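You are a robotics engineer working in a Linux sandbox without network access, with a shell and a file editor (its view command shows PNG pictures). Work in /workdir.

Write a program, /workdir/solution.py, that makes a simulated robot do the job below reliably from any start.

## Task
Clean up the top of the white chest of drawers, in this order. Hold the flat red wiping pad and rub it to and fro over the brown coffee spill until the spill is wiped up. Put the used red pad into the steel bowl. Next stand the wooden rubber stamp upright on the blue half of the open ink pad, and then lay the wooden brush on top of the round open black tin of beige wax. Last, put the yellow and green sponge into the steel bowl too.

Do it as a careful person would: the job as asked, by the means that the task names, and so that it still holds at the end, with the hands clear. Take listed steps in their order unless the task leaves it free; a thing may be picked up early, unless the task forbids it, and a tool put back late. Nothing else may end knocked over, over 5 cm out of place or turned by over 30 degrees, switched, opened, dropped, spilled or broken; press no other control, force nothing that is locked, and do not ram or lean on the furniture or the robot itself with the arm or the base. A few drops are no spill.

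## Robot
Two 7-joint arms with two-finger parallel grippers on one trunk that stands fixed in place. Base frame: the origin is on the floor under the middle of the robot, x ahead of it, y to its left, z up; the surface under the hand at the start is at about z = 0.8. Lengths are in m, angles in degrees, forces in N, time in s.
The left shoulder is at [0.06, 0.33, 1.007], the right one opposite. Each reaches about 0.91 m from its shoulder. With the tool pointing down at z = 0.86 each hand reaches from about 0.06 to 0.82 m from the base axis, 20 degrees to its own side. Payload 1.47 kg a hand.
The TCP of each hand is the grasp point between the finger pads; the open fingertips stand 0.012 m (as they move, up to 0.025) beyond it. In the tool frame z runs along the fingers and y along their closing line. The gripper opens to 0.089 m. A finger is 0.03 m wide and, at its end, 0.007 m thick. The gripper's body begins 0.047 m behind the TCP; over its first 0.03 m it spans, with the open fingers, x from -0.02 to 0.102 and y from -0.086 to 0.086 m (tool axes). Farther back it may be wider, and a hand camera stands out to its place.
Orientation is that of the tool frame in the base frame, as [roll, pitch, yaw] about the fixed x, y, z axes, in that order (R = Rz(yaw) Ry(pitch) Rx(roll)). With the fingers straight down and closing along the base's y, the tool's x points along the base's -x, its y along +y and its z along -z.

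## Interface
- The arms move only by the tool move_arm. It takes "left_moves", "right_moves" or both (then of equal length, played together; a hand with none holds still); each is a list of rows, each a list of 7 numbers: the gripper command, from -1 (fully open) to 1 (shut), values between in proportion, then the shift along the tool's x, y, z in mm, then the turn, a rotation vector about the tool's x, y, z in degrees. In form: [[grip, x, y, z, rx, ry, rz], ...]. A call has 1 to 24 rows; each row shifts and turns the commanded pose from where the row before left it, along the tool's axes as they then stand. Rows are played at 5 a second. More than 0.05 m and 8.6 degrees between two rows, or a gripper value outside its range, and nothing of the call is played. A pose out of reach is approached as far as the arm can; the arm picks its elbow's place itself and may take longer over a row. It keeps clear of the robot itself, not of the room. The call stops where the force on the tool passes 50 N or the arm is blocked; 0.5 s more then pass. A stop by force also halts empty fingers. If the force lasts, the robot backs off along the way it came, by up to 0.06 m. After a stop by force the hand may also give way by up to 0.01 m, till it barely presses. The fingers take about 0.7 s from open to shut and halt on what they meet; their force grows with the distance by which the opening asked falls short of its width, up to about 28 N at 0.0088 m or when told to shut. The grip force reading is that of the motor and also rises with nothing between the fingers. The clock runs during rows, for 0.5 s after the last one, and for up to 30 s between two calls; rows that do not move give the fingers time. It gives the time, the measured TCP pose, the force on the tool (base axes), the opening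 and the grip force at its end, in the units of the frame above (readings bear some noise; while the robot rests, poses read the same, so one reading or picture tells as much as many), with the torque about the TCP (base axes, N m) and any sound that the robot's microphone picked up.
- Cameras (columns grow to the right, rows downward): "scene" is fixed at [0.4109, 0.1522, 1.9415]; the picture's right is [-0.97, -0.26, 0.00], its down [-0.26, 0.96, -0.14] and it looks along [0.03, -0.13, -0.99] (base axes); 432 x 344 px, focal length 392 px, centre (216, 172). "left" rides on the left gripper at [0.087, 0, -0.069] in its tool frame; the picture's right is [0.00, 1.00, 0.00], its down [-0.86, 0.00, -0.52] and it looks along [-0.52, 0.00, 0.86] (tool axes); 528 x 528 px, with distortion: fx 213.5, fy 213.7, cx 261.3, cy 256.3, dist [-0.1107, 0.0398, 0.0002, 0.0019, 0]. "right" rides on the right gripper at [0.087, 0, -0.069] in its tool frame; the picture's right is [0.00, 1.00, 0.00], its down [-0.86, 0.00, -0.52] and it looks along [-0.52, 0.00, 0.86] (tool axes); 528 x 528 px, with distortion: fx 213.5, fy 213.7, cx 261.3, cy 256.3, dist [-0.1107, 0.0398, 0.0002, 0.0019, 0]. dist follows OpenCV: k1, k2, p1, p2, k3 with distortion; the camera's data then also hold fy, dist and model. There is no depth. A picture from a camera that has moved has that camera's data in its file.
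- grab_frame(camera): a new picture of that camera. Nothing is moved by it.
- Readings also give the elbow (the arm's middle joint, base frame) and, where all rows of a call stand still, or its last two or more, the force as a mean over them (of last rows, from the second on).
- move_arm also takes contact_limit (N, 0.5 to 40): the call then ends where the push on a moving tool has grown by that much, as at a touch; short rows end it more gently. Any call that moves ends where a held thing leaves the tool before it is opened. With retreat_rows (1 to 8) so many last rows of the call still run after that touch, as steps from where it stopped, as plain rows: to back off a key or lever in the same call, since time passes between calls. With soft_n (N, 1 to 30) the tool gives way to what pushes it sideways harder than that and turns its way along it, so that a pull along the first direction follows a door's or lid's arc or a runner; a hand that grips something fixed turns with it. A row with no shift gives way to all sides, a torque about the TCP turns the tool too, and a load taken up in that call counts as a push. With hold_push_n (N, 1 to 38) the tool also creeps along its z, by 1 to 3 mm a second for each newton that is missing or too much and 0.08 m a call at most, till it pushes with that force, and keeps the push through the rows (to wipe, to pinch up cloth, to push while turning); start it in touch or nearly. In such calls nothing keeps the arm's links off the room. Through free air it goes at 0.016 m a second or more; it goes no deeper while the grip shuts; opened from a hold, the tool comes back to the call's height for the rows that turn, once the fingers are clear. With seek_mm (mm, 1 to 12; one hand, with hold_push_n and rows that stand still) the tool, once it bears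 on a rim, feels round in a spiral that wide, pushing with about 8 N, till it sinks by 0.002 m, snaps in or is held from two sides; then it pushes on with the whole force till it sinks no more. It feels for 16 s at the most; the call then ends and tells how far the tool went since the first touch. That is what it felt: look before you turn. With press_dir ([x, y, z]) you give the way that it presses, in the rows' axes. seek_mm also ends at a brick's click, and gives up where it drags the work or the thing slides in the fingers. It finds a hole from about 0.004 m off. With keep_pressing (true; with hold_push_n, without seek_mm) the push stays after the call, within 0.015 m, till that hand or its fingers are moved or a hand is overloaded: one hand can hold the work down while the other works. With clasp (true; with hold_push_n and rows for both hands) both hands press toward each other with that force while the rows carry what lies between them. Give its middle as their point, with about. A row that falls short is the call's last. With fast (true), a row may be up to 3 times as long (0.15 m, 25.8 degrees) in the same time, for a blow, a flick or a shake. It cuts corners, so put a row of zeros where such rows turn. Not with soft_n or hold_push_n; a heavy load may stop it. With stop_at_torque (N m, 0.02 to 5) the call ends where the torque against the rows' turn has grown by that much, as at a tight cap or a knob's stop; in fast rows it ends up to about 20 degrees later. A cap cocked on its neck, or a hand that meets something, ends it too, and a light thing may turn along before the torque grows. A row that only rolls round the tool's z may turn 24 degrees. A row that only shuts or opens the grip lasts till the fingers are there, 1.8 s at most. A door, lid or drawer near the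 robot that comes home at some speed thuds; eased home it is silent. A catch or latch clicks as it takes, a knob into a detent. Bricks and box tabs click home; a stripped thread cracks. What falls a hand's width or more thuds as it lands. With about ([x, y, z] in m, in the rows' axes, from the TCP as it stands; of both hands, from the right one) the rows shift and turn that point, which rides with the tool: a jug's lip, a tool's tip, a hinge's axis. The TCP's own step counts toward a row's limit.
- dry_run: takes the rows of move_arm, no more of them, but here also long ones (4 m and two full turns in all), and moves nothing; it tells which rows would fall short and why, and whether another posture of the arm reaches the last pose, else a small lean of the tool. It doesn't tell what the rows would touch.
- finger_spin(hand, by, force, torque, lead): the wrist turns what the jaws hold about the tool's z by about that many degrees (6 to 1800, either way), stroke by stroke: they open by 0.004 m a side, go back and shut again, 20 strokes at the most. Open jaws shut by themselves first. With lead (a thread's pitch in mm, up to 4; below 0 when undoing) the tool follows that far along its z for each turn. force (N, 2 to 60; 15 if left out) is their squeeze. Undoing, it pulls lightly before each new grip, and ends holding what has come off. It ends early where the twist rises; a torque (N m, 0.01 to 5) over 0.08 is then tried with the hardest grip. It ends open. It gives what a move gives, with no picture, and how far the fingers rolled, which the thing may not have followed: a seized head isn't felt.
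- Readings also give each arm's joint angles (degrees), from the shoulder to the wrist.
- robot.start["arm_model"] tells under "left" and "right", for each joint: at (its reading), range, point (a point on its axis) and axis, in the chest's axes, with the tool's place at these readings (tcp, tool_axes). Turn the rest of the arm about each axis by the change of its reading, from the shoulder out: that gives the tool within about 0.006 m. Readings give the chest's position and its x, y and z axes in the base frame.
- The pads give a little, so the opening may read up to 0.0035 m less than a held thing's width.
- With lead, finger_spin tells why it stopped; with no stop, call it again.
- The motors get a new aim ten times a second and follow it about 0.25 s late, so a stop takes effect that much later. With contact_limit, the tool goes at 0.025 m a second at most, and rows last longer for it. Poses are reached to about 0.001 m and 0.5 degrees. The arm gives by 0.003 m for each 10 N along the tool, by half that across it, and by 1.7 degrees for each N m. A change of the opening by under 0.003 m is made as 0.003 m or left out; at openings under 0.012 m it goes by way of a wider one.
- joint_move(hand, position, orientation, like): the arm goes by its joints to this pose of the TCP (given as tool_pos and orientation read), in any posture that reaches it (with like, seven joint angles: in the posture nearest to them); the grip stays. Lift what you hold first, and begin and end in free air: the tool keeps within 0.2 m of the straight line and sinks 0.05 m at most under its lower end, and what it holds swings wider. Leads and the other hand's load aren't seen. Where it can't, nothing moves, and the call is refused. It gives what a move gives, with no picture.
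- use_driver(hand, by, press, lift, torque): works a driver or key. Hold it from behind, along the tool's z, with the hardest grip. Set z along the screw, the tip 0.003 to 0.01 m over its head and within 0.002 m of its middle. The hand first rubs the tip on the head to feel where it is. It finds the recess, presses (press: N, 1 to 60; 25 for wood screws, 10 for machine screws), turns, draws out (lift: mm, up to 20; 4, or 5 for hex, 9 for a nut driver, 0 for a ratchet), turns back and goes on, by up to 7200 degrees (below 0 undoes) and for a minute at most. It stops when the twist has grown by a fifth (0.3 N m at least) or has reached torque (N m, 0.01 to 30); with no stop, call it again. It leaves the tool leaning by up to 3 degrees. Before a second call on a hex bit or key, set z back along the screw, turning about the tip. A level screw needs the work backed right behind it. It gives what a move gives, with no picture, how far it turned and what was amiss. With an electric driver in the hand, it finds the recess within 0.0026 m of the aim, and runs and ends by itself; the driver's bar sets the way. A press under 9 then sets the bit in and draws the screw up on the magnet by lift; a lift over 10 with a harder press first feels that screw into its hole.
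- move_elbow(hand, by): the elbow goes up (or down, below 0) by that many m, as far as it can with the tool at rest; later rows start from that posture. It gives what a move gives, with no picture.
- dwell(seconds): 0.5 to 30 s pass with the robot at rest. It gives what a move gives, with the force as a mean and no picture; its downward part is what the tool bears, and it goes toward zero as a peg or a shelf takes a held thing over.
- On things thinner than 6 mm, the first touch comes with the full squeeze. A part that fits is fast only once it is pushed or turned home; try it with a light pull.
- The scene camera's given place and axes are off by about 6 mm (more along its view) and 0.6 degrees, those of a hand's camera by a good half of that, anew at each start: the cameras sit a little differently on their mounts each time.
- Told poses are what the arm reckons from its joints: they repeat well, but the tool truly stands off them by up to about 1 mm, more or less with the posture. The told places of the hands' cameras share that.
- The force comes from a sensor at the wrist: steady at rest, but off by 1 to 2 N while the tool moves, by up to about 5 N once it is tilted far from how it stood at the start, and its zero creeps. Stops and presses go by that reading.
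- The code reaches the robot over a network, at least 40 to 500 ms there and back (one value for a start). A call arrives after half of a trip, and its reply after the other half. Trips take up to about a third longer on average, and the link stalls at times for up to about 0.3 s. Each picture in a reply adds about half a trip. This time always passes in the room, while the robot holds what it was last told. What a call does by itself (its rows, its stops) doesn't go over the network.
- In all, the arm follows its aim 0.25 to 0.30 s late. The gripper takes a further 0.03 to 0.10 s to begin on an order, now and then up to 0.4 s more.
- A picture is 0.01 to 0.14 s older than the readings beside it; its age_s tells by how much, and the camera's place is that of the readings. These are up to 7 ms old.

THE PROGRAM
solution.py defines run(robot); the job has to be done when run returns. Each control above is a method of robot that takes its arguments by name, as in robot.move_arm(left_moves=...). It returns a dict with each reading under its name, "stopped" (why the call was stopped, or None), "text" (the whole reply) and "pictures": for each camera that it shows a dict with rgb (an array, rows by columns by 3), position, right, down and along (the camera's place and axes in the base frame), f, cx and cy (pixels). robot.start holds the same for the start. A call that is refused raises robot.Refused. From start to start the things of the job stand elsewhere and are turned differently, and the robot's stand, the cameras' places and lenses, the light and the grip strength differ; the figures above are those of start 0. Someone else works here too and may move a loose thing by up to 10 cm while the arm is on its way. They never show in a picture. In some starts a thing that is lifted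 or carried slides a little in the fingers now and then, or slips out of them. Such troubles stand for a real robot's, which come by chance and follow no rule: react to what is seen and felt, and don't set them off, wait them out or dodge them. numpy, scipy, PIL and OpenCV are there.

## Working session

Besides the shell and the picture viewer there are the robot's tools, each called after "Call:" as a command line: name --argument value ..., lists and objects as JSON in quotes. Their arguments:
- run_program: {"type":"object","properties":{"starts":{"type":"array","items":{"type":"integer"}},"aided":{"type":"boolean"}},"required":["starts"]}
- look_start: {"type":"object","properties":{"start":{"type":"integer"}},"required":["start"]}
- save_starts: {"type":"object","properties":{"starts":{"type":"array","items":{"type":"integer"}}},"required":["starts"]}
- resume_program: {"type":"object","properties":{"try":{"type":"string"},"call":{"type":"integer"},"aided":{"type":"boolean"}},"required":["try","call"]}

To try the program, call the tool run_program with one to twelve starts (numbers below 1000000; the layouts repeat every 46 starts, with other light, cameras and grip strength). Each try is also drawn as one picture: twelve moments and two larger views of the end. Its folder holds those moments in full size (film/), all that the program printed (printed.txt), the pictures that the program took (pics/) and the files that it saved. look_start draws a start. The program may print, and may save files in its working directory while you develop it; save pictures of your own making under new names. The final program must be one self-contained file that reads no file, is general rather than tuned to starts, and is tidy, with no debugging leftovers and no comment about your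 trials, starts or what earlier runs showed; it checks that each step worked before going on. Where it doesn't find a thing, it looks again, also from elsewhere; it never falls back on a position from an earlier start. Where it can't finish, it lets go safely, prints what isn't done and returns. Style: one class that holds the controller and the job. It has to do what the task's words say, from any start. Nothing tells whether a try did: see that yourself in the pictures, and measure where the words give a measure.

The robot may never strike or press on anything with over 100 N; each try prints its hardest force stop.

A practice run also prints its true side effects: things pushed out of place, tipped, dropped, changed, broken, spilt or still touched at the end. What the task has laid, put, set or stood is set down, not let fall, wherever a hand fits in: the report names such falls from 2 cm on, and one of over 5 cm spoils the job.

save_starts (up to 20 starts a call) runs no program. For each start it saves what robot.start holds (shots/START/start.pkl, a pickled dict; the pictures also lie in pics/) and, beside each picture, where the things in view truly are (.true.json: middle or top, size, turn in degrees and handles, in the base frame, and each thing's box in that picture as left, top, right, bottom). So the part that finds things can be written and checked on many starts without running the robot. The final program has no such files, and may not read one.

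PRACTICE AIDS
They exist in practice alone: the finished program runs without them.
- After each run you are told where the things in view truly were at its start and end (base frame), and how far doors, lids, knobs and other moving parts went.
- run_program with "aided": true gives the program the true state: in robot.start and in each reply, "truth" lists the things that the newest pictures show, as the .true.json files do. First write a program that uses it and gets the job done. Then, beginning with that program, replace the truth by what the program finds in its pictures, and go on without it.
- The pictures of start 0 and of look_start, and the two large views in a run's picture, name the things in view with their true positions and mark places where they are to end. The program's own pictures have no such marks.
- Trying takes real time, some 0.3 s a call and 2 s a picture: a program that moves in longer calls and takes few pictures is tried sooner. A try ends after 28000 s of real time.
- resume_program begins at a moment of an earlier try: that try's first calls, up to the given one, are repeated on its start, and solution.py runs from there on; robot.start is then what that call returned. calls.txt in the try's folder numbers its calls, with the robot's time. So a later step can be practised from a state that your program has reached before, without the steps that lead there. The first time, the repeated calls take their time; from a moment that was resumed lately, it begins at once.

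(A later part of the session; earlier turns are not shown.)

```bash
cd /workdir && wc -l src/*.py && cat src/f_job.py
```

```text
  397 src/a_geom.py
  219 src/b_vision.py
  193 src/c_see.py
  259 src/d_move.py
  231 src/e_plan.py
  360 src/f_job.py
 1659 total

    # ------------------------------------------------------------ handling things

    def free_hands(self):
        return [hand for hand in SIDES if not self.held[hand]]

    def pick(self, name, goal, plan):
        """Take a thing as planned, following it if it has moved.

        Return the hand that holds it, or None if from close by it proves to be at its target.
        """
        hand = plan.hand
        for _ in range(4):
            self.aim = plan.grasp
            self.approach(hand, self.hover(self.aim), plan.gap)
            if name not in self.update(self.look(*SIDES)):
                raise RuntimeError(f"the {name} isn't where it was")
            if self.done(name):
                return None
            plan = self.plan(name, goal(), [hand], near=self.aim)
            if not plan:
                raise RuntimeError(f"the {name} is no longer to be had with the {hand} hand")
            if alike(plan.grasp, self.aim):
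                break
        grasp, self.gaps[hand], self.things[name].sure = plan.grasp, plan.gap, 0.0
        self.move(hand, self.hover(grasp), lifted(grasp, 0.045))
        self.grip(hand, name, grasp)
        if not self.holds(hand, name):
            self.set_gap(hand, plan.gap)
            raise RuntimeError(f"the grip missed the {name}")
        self.aim, self.held[hand] = None, self.load(self.things.pop(name), grasp)
        self.move(hand, self.hover(grasp, name), step=0.015)
        return hand

    def grip(self, hand, name, grasp):
        """Come down by feel, see that the thing is still there, and shut the fingers.

        The pad's end is gathered into a fold, with the fingers pressing on the top.
        """
        if name == "pad":
            if not self.feel(hand, lifted(grasp, -0.016), 3, 0.014) or self.pose(hand)[2] > grasp[2] + 0.01:
                raise RuntimeError("the fingers didn't come down on the pad")
        elif self.feel(hand, grasp) and self.pose(hand)[2] > grasp[2] + 0.005:
            raise RuntimeError(f"a finger met something beside the {name}")
        seen = self.find(name, self.look(*SIDES))
        if seen and norm(middle_of(seen) - middle_of(self.things[name])) > 0.02:
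            self.aim = None
            raise RuntimeError(f"the {name} has moved")
        if name == "pad":
            self.play(hand, np.zeros((2, 6)), hold_push_n=4)
            self.gaps[hand] = GRIPS[name].shut
            self.play(hand, np.zeros((3, 6)), hold_push_n=4)
        else:
            self.set_gap(hand, GRIPS[name].shut)

    def put(self, hand, goal):
        """Set the hand's load down at a goal, following its target if that has moved."""
        load, target = self.held[hand], goal().target
        release = self.release_pose(hand, goal())
        for _ in range(TRIES):
            hover, _, aimed = self.descent(release, load)
            self.travel(hand, hover)
            if target not in self.update(self.look(*SIDES)) | {None}:
                self.sight(hand, hover, target)
            hover, low, release = self.descent(self.release_pose(hand, goal(), near=aimed), load)
            if alike(release, aimed):
                if not alike(self.pose(hand), hover):
                    self.travel(hand, hover)
                self.move(hand, low, step=0.015)
                if self.lower(hand, release, target == "bowl"):
                    return self.let_go(hand)
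                self.move(hand, hover, step=0.015)
        raise RuntimeError(f"nothing bears the {load.name} where it should go")

    def lower(self, hand, release, into_bowl):
        """Bring the load down by feel, and tell whether it may be let go."""
        if self.held[hand].name == "pad":
            self.feel(hand, release, 4)
        elif into_bowl:
            self.feel(hand, lifted(release, -0.016), near=0.02)
        else:
            return self.feel(hand, lifted(release, -0.007))
        return True

    def let_go(self, hand):
        """Open the fingers and take them away from the load."""
        load, pose = self.held[hand], self.pose(hand)
        self.held[hand] = None
        spot, along = carried(pose, load.at[None])[0, :2], frames(pose[3:]) @ load.axes[:, 0]
        if norm(spot - self.things["bowl"].at[:2]) < RIM_RADIUS:
            self.left_in_bowl.add(load.name)
        elif load.name != "pad":
            floor = self.floor_under(load.name, spot)
            self.things[load.name] = posed(load.name, RESTS[load.name][0], *spot, bearing(along), floor)
        if load.name == "pad":
            return self.shed(hand, along)
        self.set_gap(hand, GRIPS[load.name].release)
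        self.move(hand, lifted(self.pose(hand), 0.03), lifted(self.pose(hand), 0.07), step=0.015)
        if load.name in self.things:
            self.update(self.look(*SIDES))

    def shed(self, hand, flap):
        """Let the pad's fold unroll, and feel that the pad has stayed behind."""
        pose = self.pose(hand)
        for _ in range(3):
            for gap, away, rise in SHEDDING:
                self.gaps[hand] = gap
                self.feel(hand, shifted(pose, rise * UP - away * flap), 3)
            self.move(hand, lifted(self.pose(hand), 0.052), step=0.01)
            self.set_gap(hand, 0.0)
            if not self.holds(hand, "pad"):
                return
            self.feel(hand, pose, 4)
        self.set_gap(hand, OPEN)
        raise RuntimeError("the pad clings to the fingers")

    def carry(self, name, goal):
        """Take a thing to a goal; tell whether there was a way to."""
        plan = self.plan(name, goal(), self.free_hands())
        if plan and self.pick(name, goal, plan):
            self.put(plan.hand, goal)
        return plan is not None

    def set_aside(self, name, near):
        """Put a thing down on a free spot; tell whether there was a way to."""
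        return self.carry(name, lambda: self.free_spots(self.things.get(name) or self.load_of(name), near))

    def make_room(self, name, roomy):
        """Set aside a thing of a later step that keeps the hands from this one; tell whether there was one."""
        for other in list(TARGETS)[list(TARGETS).index(name) + 1:]:
            if other in self.things:
                with self.without(other):
                    freed = self.plan(name, self.free_spots(self.things[name], roomy), self.free_hands())
                if freed and self.set_aside(other, roomy):
                    return True
        return False

    def bring(self, name):
        """Take a thing to its target, or else make that easier."""
        target, roomy = functools.partial(self.goal, name), np.array([self.front + 0.17, 0.0])
        if self.carry(name, target):
            return
        self.inspect(name)
        if not (self.done(name) or self.carry(name, target) or self.set_aside(name, roomy) or self.make_room(name, roomy)):
            length, turn = combinations([0.08, 0.06, 0.04], np.arange(-70, 71, 10))
            shifts = length[:, None] * heading(180 + turn)
            self.shove(name, shifts[np.argsort(shifts[:, 0])])

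    def shove(self, name, shifts):
        """Slide a thing by the first of these shifts that has room, with shut fingers on it."""
        hand = None
        for _ in range(4):
            before = self.things[name].at
            hand, start, shift = self.plan_shove(name, shifts, [hand] if hand else self.free_hands())
            self.approach(hand, self.hover(start), 0.0)
            if name not in self.update(self.look(*SIDES)):
                raise RuntimeError(f"the {name} isn't where it was")
            if norm(self.things[name].at - before) < 0.015:
                break
        start = shifted(start, self.things[name].at - before)
        self.move(hand, self.hover(start), lifted(start, 0.045))
        if not self.feel(hand, lifted(start, -0.012), near=0.02) or self.pose(hand)[2] > start[2] + 0.01:
            raise RuntimeError(f"the fingers missed the {name}")
        down = (frames(start[3:]).T @ -UP).tolist()
        self.play(hand, np.zeros((2, 6)), hold_push_n=6, press_dir=down)
        self.play(hand, self.rows(hand, [shifted(self.pose(hand), shift)], 0.005), hold_push_n=6, press_dir=down)
        self.things[name].at, self.things[name].sure = self.things[name].at + shift, 0.0
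        self.move(hand, self.hover(self.pose(hand)), step=0.015)
        return shift

    def plan_shove(self, name, shifts, hands):
        """The hand, the pose to press on a thing in, and the shift to slide it by."""
        thing, balls = self.things[name], hand_balls(0.0)
        box = prism(placed(thing)[-1])
        body = np.concatenate([packed(part, 0.004) for part in SHAPES[name]])[:, :3] @ thing.axes.T + thing.at
        body[:, 2] = body[:, 2].clip(TOP + 0.004)
        yaw, tilt = combinations(np.arange(0, 360, 15), [0, 15, 30, 45])
        angles = np.c_[yaw, tilt, 0 * yaw]
        tips = frames(angles) @ [0, 0, finger_reach(0.0)] - UP * 0.015 * heading(tilt)[:, 1:2]
        with self.without(name):
            least = min(self.room(body, 0.004, 1e6), 0.008) - 0.002
            for shift in shifts:
                # A thing doesn't roll over if more than its height of it lies ahead of the fingers.
                ahead = (box.top - TOP) * shift / norm(shift)
                points = np.r_[box.at, box.top] - np.outer(np.linspace(0, 0.6, 7), ahead)
                point = points[max((beside(box, points) < -0.011).sum() - 1, 0)]
                if (beside(box, point + 1.05 * ahead) > 0 or self.room(body + shift, 0.004, 1e6) < least
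                        or self.inset(point + shift) < 0.04):
                    continue
                poses, ends = np.c_[point - tips, angles], np.c_[point + shift - tips, angles]
                cost = 2 * np.radians(tilt) ** 2 + self.crowding(poses, balls) + self.crowding(ends, balls)
                options = [(c, hand, i) for hand in hands for i, c in enumerate(cost + self.strain(hand, poses))]
                for c, hand, i in sorted(options)[:8]:
                    way = [self.hover(poses[i]), poses[i], ends[i], self.hover(ends[i])]
                    if c < np.inf and self.glide(hand, easy_posture(self.arms[hand], way[0]), way, balls) is not None:
                        return hand, poses[i], shift
        raise RuntimeError(f"no way to get at the {name}")

    def recover(self):
        """After a mishap, set down what the hands hold and take them clear."""
        if self.aim is not None:
            self.aim, self.failed = None, self.failed + [self.aim]
        for hand in SIDES:
            pose, load = self.pose(hand), self.held[hand]
            if load:
                try:
                    self.put(hand, lambda: self.free_spots(load, pose[:2]))
                except (RuntimeError, self.robot.Refused):
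                    if self.held[hand]:
                        self.feel(hand, np.r_[self.pose(hand)[:2], TOP + 0.015, self.pose(hand)[3:]])
                        self.let_go(hand)
            elif pose[2] < TOP + 0.12:
                self.set_gap(hand, self.gaps[hand])
                self.play(hand, self.rows(hand, [self.hover(pose)], 0.015))

    # ------------------------------------------------------------ the steps

    def note_spill(self, views):
        """Add the coffee that these views show to what has to be wiped."""
        wet, _ = self.stain(views, "brown")
        patches = blobs(grown(grown(wet, -0.004), 0.004), 0.0003)
        if self.spill is None and patches:
            self.spill = self.dirty = patches[0]
        elif self.spill is not None:
            fresh = wet & grown(self.spill, 0.05) & ~grown(self.spill, 0.004)
            fresh = grown(grown(fresh, -0.002), 0.002)
            self.spill, self.dirty = self.spill | fresh, self.dirty | fresh

    def clear_spill(self):
        """Move one thing that would be in the pad's way off the spill; tell if there was one."""
        cells = on_top(GRID[self.dirty])
        for name in ("stamp", "brush", "sponge", "ink pad"):
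            boxes = [prism(part) for part in placed(self.things[name])] if name in self.things else []
            apart = min((beside(box, cells).min() for box in boxes), default=1)
            if apart < 0.014 * (1 + self.tries["wipe"]) and self.tries["clear", name] < 4:
                self.tries["clear", name] += 1
                if name == "ink pad" or not self.set_aside(name, self.things[name].at[:2]):
                    shifts = heading(np.arange(0, 360, 15.0)) * (0.024 if name == "ink pad" else 0.05)
                    gains = [min(beside(box, cells - shift).min() for box in boxes) for shift in shifts]
                    shift = self.shove(name, shifts[np.argsort(gains)[:-12:-1]])
                    self.displaced += shift * (name == "ink pad")
                return True
        return False

    def wipe(self, hand):
        """Rub the pad to and fro until all of the spill has been covered and none of it shows."""
        for _ in range(TRIES):
            near, far, covered = self.stroke(hand, self.dirty)
            hover = self.over_stroke(near, far)
            self.travel(hand, hover)
            self.move(hand, shifted(hover, -0.035 * UP), shifted(near, 0.01 * UP), step=0.01)
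            self.play(hand, np.zeros((2, 6)), hold_push_n=6)
            for _ in range(3):
                near[2] = far[2] = self.pose(hand)[2]
                if self.play(hand, self.rows(hand, [far, near], 0.02), hold_push_n=6):
                    raise RuntimeError("the pad ran into something")
            self.move(hand, np.r_[near[:2], hover[2:]], step=0.015)
            wet, known = self.residue(hand)
            self.dirty = wet | self.dirty & ~covered & ~known
            if self.dirty.sum() * CELL ** 2 < SPECK:
                self.dirty = None
                return
        raise RuntimeError("some of the spill is left")

    def residue(self, hand):
        """The coffee that still shows where the spill was, and the cells that were seen."""
        views = self.look(*SIDES)
        self.update(views)
        wet, known = self.stain(views, "stained")
        for side in (SIDES[hand], -SIDES[hand]):
            aside = np.r_[GRID[self.spill].mean(0) + [-0.03, 0.1 * side], self.pose(hand)[2:]]
            if known[self.spill].mean() < 0.95 and self.take_route(hand, aside):
                views += self.look(*SIDES)
                wet, known = self.stain(views, "stained")
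        return wet & grown(self.spill, 0.02), known

    def use_pad(self):
        """Wipe up what is left of the spill and put the pad into the bowl."""
        wiping = not self.wiped() and self.tries["wipe"] < 4
        if wiping:
            self.note_spill(self.views)
            if self.spill is None:
                self.note_spill(self.look("scene"))
            if self.spill is None:
                raise RuntimeError("can't find the spill")
            if self.clear_spill():
                return
        goal = functools.partial(self.goal, "pad")
        plan = self.plan("pad", goal(), self.free_hands())
        if not plan:
            self.shove("pad", [heading(turn) * 0.04 for turn in (45.0, 0, 90, -45, 135, -90, 180)])
            return
        hand = self.pick("pad", goal, plan)
        if wiping:
            self.tries["wipe"] += 1
            self.wipe(hand)
        self.put(hand, goal)

    def wiped(self):
        return self.spill is not None and self.dirty is None

    def done(self, name):
        """Whether the last survey showed a thing where its step wants it."""
        if TARGETS[name] == "bowl":
            return name in self.in_bowl
        if not {name, TARGETS[name]} <= self.shown & self.things.keys():
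            return False
        thing, target = self.things[name], self.things[TARGETS[name]]
        if name == "stamp":
            return thing.rest is RESTS[name][0] and beside(prism(placed(target, [FELT])[0]), thing.at) < -0.014
        return norm((thing.at - target.at)[:2]) < 0.026

    def advance(self):
        """Look, and work on the first step that isn't done; tell whether there was one."""
        self.survey()
        for name, target in TARGETS.items():
            if self.done(name) or self.tries[name] == TRIES:
                continue
            self.tries[name] += 1
            self.seek(name, target)
            if self.done(name):
                continue
            if name == "pad":
                self.use_pad()
            elif name == "stamp" and norm(self.displaced) > 0.03:
                self.displaced += self.shove("ink pad", [-self.displaced])
            else:
                self.bring(name)
            return True
        return False

    def begin(self):
        """Find the top of the chest and all that is on it, from the start and from the side."""
        views = [self.view_of(self.now["pictures"][hand]) for hand in SIDES]
        for hand in SIDES:
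            self.swing(hand, mirrored(PARK, hand))
        views += self.look(*SIDES)
        self.front, self.right = find_top(views)
        self.top = self.inset(GRID) > 0
        self.update(views, LOOSE[:1] + OTHERS + LOOSE[1:] + ("jug",))
        self.note_spill(views)

    def work(self):
        self.begin()
        for _ in range(TRIES * len(TARGETS) + 1):
            try:
                if not self.advance():
                    break
            except (RuntimeError, self.robot.Refused) as trouble:
                print(f"Trouble: {trouble}")
                with suppress(RuntimeError, self.robot.Refused):
                    self.recover()
        undone = [f"the {name} isn't at the {target}" for name, target in TARGETS.items() if not self.done(name)]
        if not self.wiped():
            undone.insert(0, "the spill isn't wiped up")
        print("Not done: " + "; ".join(undone) if undone else "All done.")


def run(robot):
    Cleaner(robot).work()
```

```bash
cd /workdir && cat src/d_move.py
```

```text
    # ------------------------------------------------------------ room to move

    def room(self, centres, radii, steep=1.0, skip=None):
        """The least distance of balls from the furniture and the things.

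        Heights are known far better than places, so they may count steep times over.
        """
        x, y, z = np.moveaxis(centres, -1, 0)
        wall = self.front + DEPTH + WALL_GAP
        shelf = np.maximum(wall - SHELF_DEPTH - x, SHELF_HEIGHT - z)
        cabinet = np.maximum(self.right + WIDTH + 0.02 - y, self.front - 0.12 - x)
        room = np.minimum(wall - x, np.minimum(shelf, cabinet)) - radii
        room = np.minimum(room, steep * (z - radii - TOP))
        extent = np.array([[x.min(), y.min()], [x.max(), y.max()]])
        for name, thing in self.things.items():
            if name == skip or norm(thing.at[:2] - thing.at[:2].clip(*extent)) > 0.22:
                continue
            for box in map(prism, placed(thing)):
                aside = beside(box, centres)
                if name == "bowl":
                    aside = 0.9 * np.abs(aside + 0.006 + 0.45 * (box.top - z).clip(0)) - 0.006
                apart = np.maximum(np.maximum(aside, box.bottom - z) - radii, steep * (z - radii - box.top))
                room = np.minimum(room, apart)
        return room.min(-1)

    def arm_room(self, hand, postures, balls, steep=1.0, skip=None):
        """The room of the whole arm in these postures, also from the other arm."""
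        centres, radii = arm_balls(self.arms[hand], postures.reshape(-1, 7), balls)
        centres = centres.astype(np.float32)
        other = "left" if hand == "right" else "right"
        theirs, sizes = arm_balls(self.arms[other], self.joints(other)[None], HAND_BULK)
        squares = (centres ** 2).sum(-1)[..., None] + (theirs[0] ** 2).sum(-1) - 2 * centres @ theirs[0].T
        apart = ((np.sqrt(squares.clip(0)) - sizes).min(-1) - radii).min(-1)
        return np.minimum(apart, self.room(centres, radii, steep, skip)).reshape(postures.shape[:-1])

    def crowding(self, poses, balls, rises=(0, 0.025, 0.06, 0.1), skip=None):
        """A cost for the lack of room round a tool that comes down to these poses."""
        cost = np.zeros(len(poses))
        for rise in rises:
            clear = cost < np.inf
            if clear.any():
                centres = carried(lifted(poses[clear], rise), balls[:, :3]).astype(np.float32)
                cost[clear] = np.maximum(cost[clear], crowded(self.room(centres, balls[:, 3], 6, skip)))
        return cost

    def strain(self, hand, poses):
        """A cost for poses at the end of the arm's reach or of its wrist's turn."""
        arm = self.arms[hand]
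        reach = stretch(arm, poses)
        twist = np.abs(wrap(poses[..., 3] - bearing(poses[..., :3] - arm.shoulder)))
        cost = 12 * (reach - 0.59).clip(0) + 0.4 * (twist / 180) ** 2
        return np.where((reach > 0.638) | (twist > 160), np.inf, cost)

    def route(self, hand, joints, start, goal, balls, loaded):
        """The corners and the last posture of a clear way between two poses, or None."""
        routes = (self.bowed_route(hand, joints, start, goal, balls, loaded, bow) for bow in (0, 0.1, -0.1, 0.2, -0.2))
        return next(filter(None, routes), None)

    def bowed_route(self, hand, joints, start, goal, balls, loaded, bow):
        """The best of a sheaf of ways up, across and down that bend out sideways by the bow."""
        arm = self.arms[hand]
        turn = wrap(goal[3] - start[3])
        turns = [turn, turn - math.copysign(360, turn)] if abs(turn) > 45 else [turn]
        low, high = sorted([start[2], goal[2]])
        levels = np.r_[np.arange(low, high - 0.02, 0.06), high + np.array([0, 0.025, 0.05, 0.08, 0.12, 0.17, 0.24])]
        level, pull, turn = combinations(levels, [0, 0.08, 0.2], turns)
        first, last = np.tile(start, (len(level), 1)), np.tile(goal, (len(level), 1))
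        last[:, 3] = start[3] + turn
        corners = []
        for end in (first, last):
            corner = lifted(end, (level - end[:, 2]).clip(0))
            inward = (arm.shoulder - corner[:, :3]) * [1, 1, 0]
            corners.append(shifted(corner, inward * (pull * (1 - 0.4 / norm(inward)).clip(0) / 0.3)[:, None]))
        up, over = corners
        middle = shifted((up + over) / 2, bow * heading(bearing(over - up) + 90))
        ways = np.concatenate([first[:, None], between(first, up, 5), between(up, middle, 13),
                               between(middle, over, 13), between(over, last, 5)], 1)
        postures, sound = follow(arm, joints, ways)
        room = np.zeros(ways.shape[:2])
        if sound.any():
            room[sound] = self.arm_room(hand, postures[sound], balls)
        least = np.minimum(room[:, [0, -1]].min(1) - 0.002, 0.012)
        tight = (1 - room / (0.028 if loaded else 0.05)).clip(0) ** 2
        cost = (norm(np.diff(ways[..., :3], axis=1)).sum(1) + 0.001 * np.abs(turn) + 3 * loaded * (level - high).clip(0)
                + 2 * tight.max(1) + 4 * tight.mean(1) + 0.5 * np.abs(postures[:, -1] - easy_posture(arm, goal)).max(1))
        cost[~sound | (room.min(1) < least)] = np.inf
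        best = np.argmin(cost)
        if np.isinf(cost[best]):
            return None
        return Record(corners=[up[best], middle[best], over[best], last[best]], joints=postures[best, -1])

    def glide(self, hand, joints, way, balls, skip=None):
        """The last posture along a short way close to things, or None if the arm can't go it."""
        poses = np.concatenate([between(a, b, 5) for a, b in zip(way, way[1:])])
        postures, sound = follow(self.arms[hand], joints, poses[None])
        if sound[0] and self.arm_room(hand, postures, balls, 6, skip).min() > 0.003:
            return postures[0, -1]
        return None

    # ------------------------------------------------------------ moving

    def play(self, hand, rows, **options):
        """Play rows of (shift, turn) with the hand's grip; return why they stopped, or None."""
        stopped = None
        for first in range(0, len(rows), 24):
            moves = [[1 - 2 * self.gaps[hand] / OPEN, *map(float, row)] for row in rows[first:first + 24]]
            self.now = self.robot.move_arm(**{f"{hand}_moves": moves}, **options)
            stopped = self.now["stopped"]
            load = self.held[hand]
            if load and not self.holds(hand, load.name):
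                self.held[hand], self.gaps[hand] = None, GRIPS[load.name].release
                raise RuntimeError(f"the {load.name} slipped out of the fingers")
            if stopped:
                break
        return stopped

    def rows(self, hand, way, step):
        """Rows that lead through these poses, with a pause where the way bends."""
        rows, here, course = [], self.pose(hand), np.zeros(3)
        for goal in way:
            goal = np.r_[goal[:3], here[3] + wrap(goal[3] - here[3]), goal[4:]]
            shift, turn = goal[:3] - here[:3], np.abs(goal[3:] - here[3:]).sum()
            if rows and norm(shift) < 0.001 and turn < 0.5:
                continue
            if norm(course) > 0.005 and shift @ course < 0.9 * norm(shift) * norm(course):
                rows.append(np.zeros(6))
            poses = np.r_[[here], between(here, goal, math.ceil(max(norm(shift) / step, turn / 8, 1)))]
            axes = frames(poses[:, 3:])
            shifts = (np.diff(poses[:, :3], axis=0)[:, None] @ axes[:-1])[:, 0]
            turns = Rotation.from_matrix(axes[:-1].transpose(0, 2, 1) @ axes[1:]).as_rotvec(degrees=True)
            rows += list(np.c_[1000 * shifts, turns])
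            here, course = goal, shift
        return rows

    def move(self, hand, *way, step=0.03):
        """Go through free air, and make sure that the hand gets there."""
        for poses, slack in ((way, 1), (way[-1:], 2)):
            if self.play(hand, self.rows(hand, poses, step)):
                raise RuntimeError(f"the {hand} hand was stopped: {self.now['stopped']}")
            error = self.pose(hand) - way[-1]
            if norm(error[:3]) < 0.004 * slack and np.abs(wrap(error[3:])).max() < 2.5 * slack:
                return
        raise RuntimeError(f"the {hand} hand fell short")

    def feel(self, hand, goal, force=2.5, near=0.01):
        """Creep toward a pose, and tell whether something was in the way.

        A touch that isn't near the goal may be the sensor's noise, and is felt for again.
        """
        for _ in range(4):
            before = self.pose(hand)
            if not self.play(hand, self.rows(hand, [goal], 0.005), contact_limit=force):
                return False
            if norm((self.pose(hand) - goal)[:3]) < near or norm((self.pose(hand) - before)[:3]) < 0.003:
                break
        return True

    def set_gap(self, hand, gap):
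        self.gaps[hand] = gap
        self.play(hand, [np.zeros(6)])

    def swing(self, hand, pose):
        """Go to a pose by the joints, into the arm's easiest posture."""
        orientation = Rotation.from_matrix(frames(pose[3:])).as_euler("xyz", degrees=True)
        self.now = self.robot.joint_move(hand=hand, position=pose[:3].tolist(), orientation=orientation.tolist(),
                                         like=np.degrees(easy_posture(self.arms[hand], pose)).tolist())

    def untwist(self, hand):
        """Bring the arm into its easiest posture where the hand is, if there is room for that."""
        joints, pose = self.joints(hand), self.pose(hand)
        easy = easy_posture(self.arms[hand], pose)
        if np.abs(easy - joints).max() > 0.3:
            if self.arm_room(hand, between(joints, easy, 12), self.tool_balls(hand)).min() > 0.04:
                self.swing(hand, pose)

    def take_route(self, hand, goal):
        """Go to a pose if there is a clear way, and tell whether there was."""
        loaded = self.held[hand] is not None
        route = self.route(hand, self.joints(hand), self.pose(hand), goal, self.tool_balls(hand), loaded)
        if route:
            self.move(hand, *route.corners, step=0.028 if loaded else 0.045)
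        return route is not None

    def travel(self, hand, goal):
        """Go to a pose, by way of a roomier one if need be."""
        if self.take_route(hand, goal):
            return
        pose, middle = self.pose(hand), [self.front + 0.17, 0.05 * SIDES[hand], TOP + 0.2]
        for hub in (self.stage(hand, pose), np.r_[middle, pose[3:]], np.r_[middle, 0, 20, 0]):
            if self.take_route(hand, hub):
                self.untwist(hand)
                if self.take_route(hand, goal):
                    return
        raise RuntimeError(f"no clear way for the {hand} hand")

    def stage(self, hand, pose):
        """A pose well over this one and within easy reach."""
        pose = lifted(pose, max(TOP + 0.2 - pose[2], 0))
        inward = (self.arms[hand].shoulder - pose[:3]) * [1, 1, 0]
        return shifted(pose, inward * max(1 - 0.58 / norm(inward), 0) / 2)

    def approach(self, hand, hover, gap):
        """Bring the empty hand to a pose, in an easy posture and with the fingers set."""
        self.gaps[hand] = gap
        route = self.route(hand, self.joints(hand), self.pose(hand), hover, self.tool_balls(hand), False)
        if not route or np.abs(route.joints - easy_posture(self.arms[hand], hover)).max() > 0.5:
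            if self.take_route(hand, self.stage(hand, hover)):
                self.untwist(hand)
        self.travel(hand, hover)

    def park(self, hand):
        """Take the hand to where it overlooks the top; by the joints if no other way leads there."""
        park = mirrored(PARK, hand)
        for _ in range(TRIES):
            if norm(self.pose(hand)[:3] - park[:3]) < 0.01:
                return
            try:
                self.travel(hand, park)
                self.untwist(hand)
            except RuntimeError:
                self.back_off(hand)
        self.swing(hand, park)

    def back_off(self, hand):
        """Go a short way to where the hand has more room, is higher and is easier to reach with."""
        shifts = 0.025 * np.stack(combinations([-1, 0, 1], [-1, 0, 1], [0, 1]), -1)
        pose, balls = self.pose(hand), self.tool_balls(hand)
        ways = between(pose, shifted(pose, shifts), 3)
        ends = ways[:, -1]
        gain = (3 * self.room(carried(ways, balls[:, :3]), balls[:, 3]).clip(None, 0.03).mean(1)
                + 0.3 * ends[:, 2].clip(None, TOP + 0.25) - (stretch(self.arms[hand], ends) - 0.55).clip(0))
        self.play(hand, self.rows(hand, [ends[np.argmax(gain)]], 0.01))

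    def inspect(self, name):
        """Look at a thing from close by."""
        x, y, _ = self.things[name].at
        hand = "left" if y > 0 else "right"
        if any(self.take_route(hand, np.array([x - back, y, TOP + 0.16, 0, 30, 0])) for back in (0.06, 0.12, 0.2)):
            self.update(self.look(*SIDES))
            self.park(hand)

    def sight(self, hand, near, name):
        """Look at a thing past what the hand holds, from the best pose round a given one."""
        side, rise = combinations([-90, 90, 180, -135, 135], [0.03, 0.07])
        poses = shifted(lifted(np.tile(near, (len(side), 1)), rise), 0.07 * heading(near[3] + side))
        balls, thing = self.tool_balls(hand), self.things[name]
        marks = lathe((RIM_RADIUS, RIM_HEIGHT)) if name == "bowl" else packed(thing.rest.parts[0], 0.005)[:, :3]
        marks = marks @ thing.axes.T + thing.at
        centres, eyes = carried(poses, balls[:, :3]), carried(poses, CAMERA[None])[:, 0]
        shown = [unhidden(eye, marks, near_eye, balls[:, 3] + 0.003).mean() for eye, near_eye in zip(eyes, centres)]
        cost = (self.strain(hand, poses) + 2 * rise - 3 * np.array(shown) + 2 * norm(poses[:, :3] - self.pose(hand)[:3])
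                + np.where(self.room(centres, balls[:, 3]) < 0.022, np.inf, 0))
        for i in np.argsort(cost)[:min(3, np.isfinite(cost).sum())]:
            route = self.route(hand, self.joints(hand), self.pose(hand), poses[i], balls, True)
            if route and self.route(hand, route.joints, poses[i], near, balls, True):
                self.move(hand, *route.corners, step=0.028)
                break
        if not any(name in self.update(self.look(*cameras)) for cameras in (SIDES, [hand], ["scene"])):
            raise RuntimeError(f"can't see the {name}")
```

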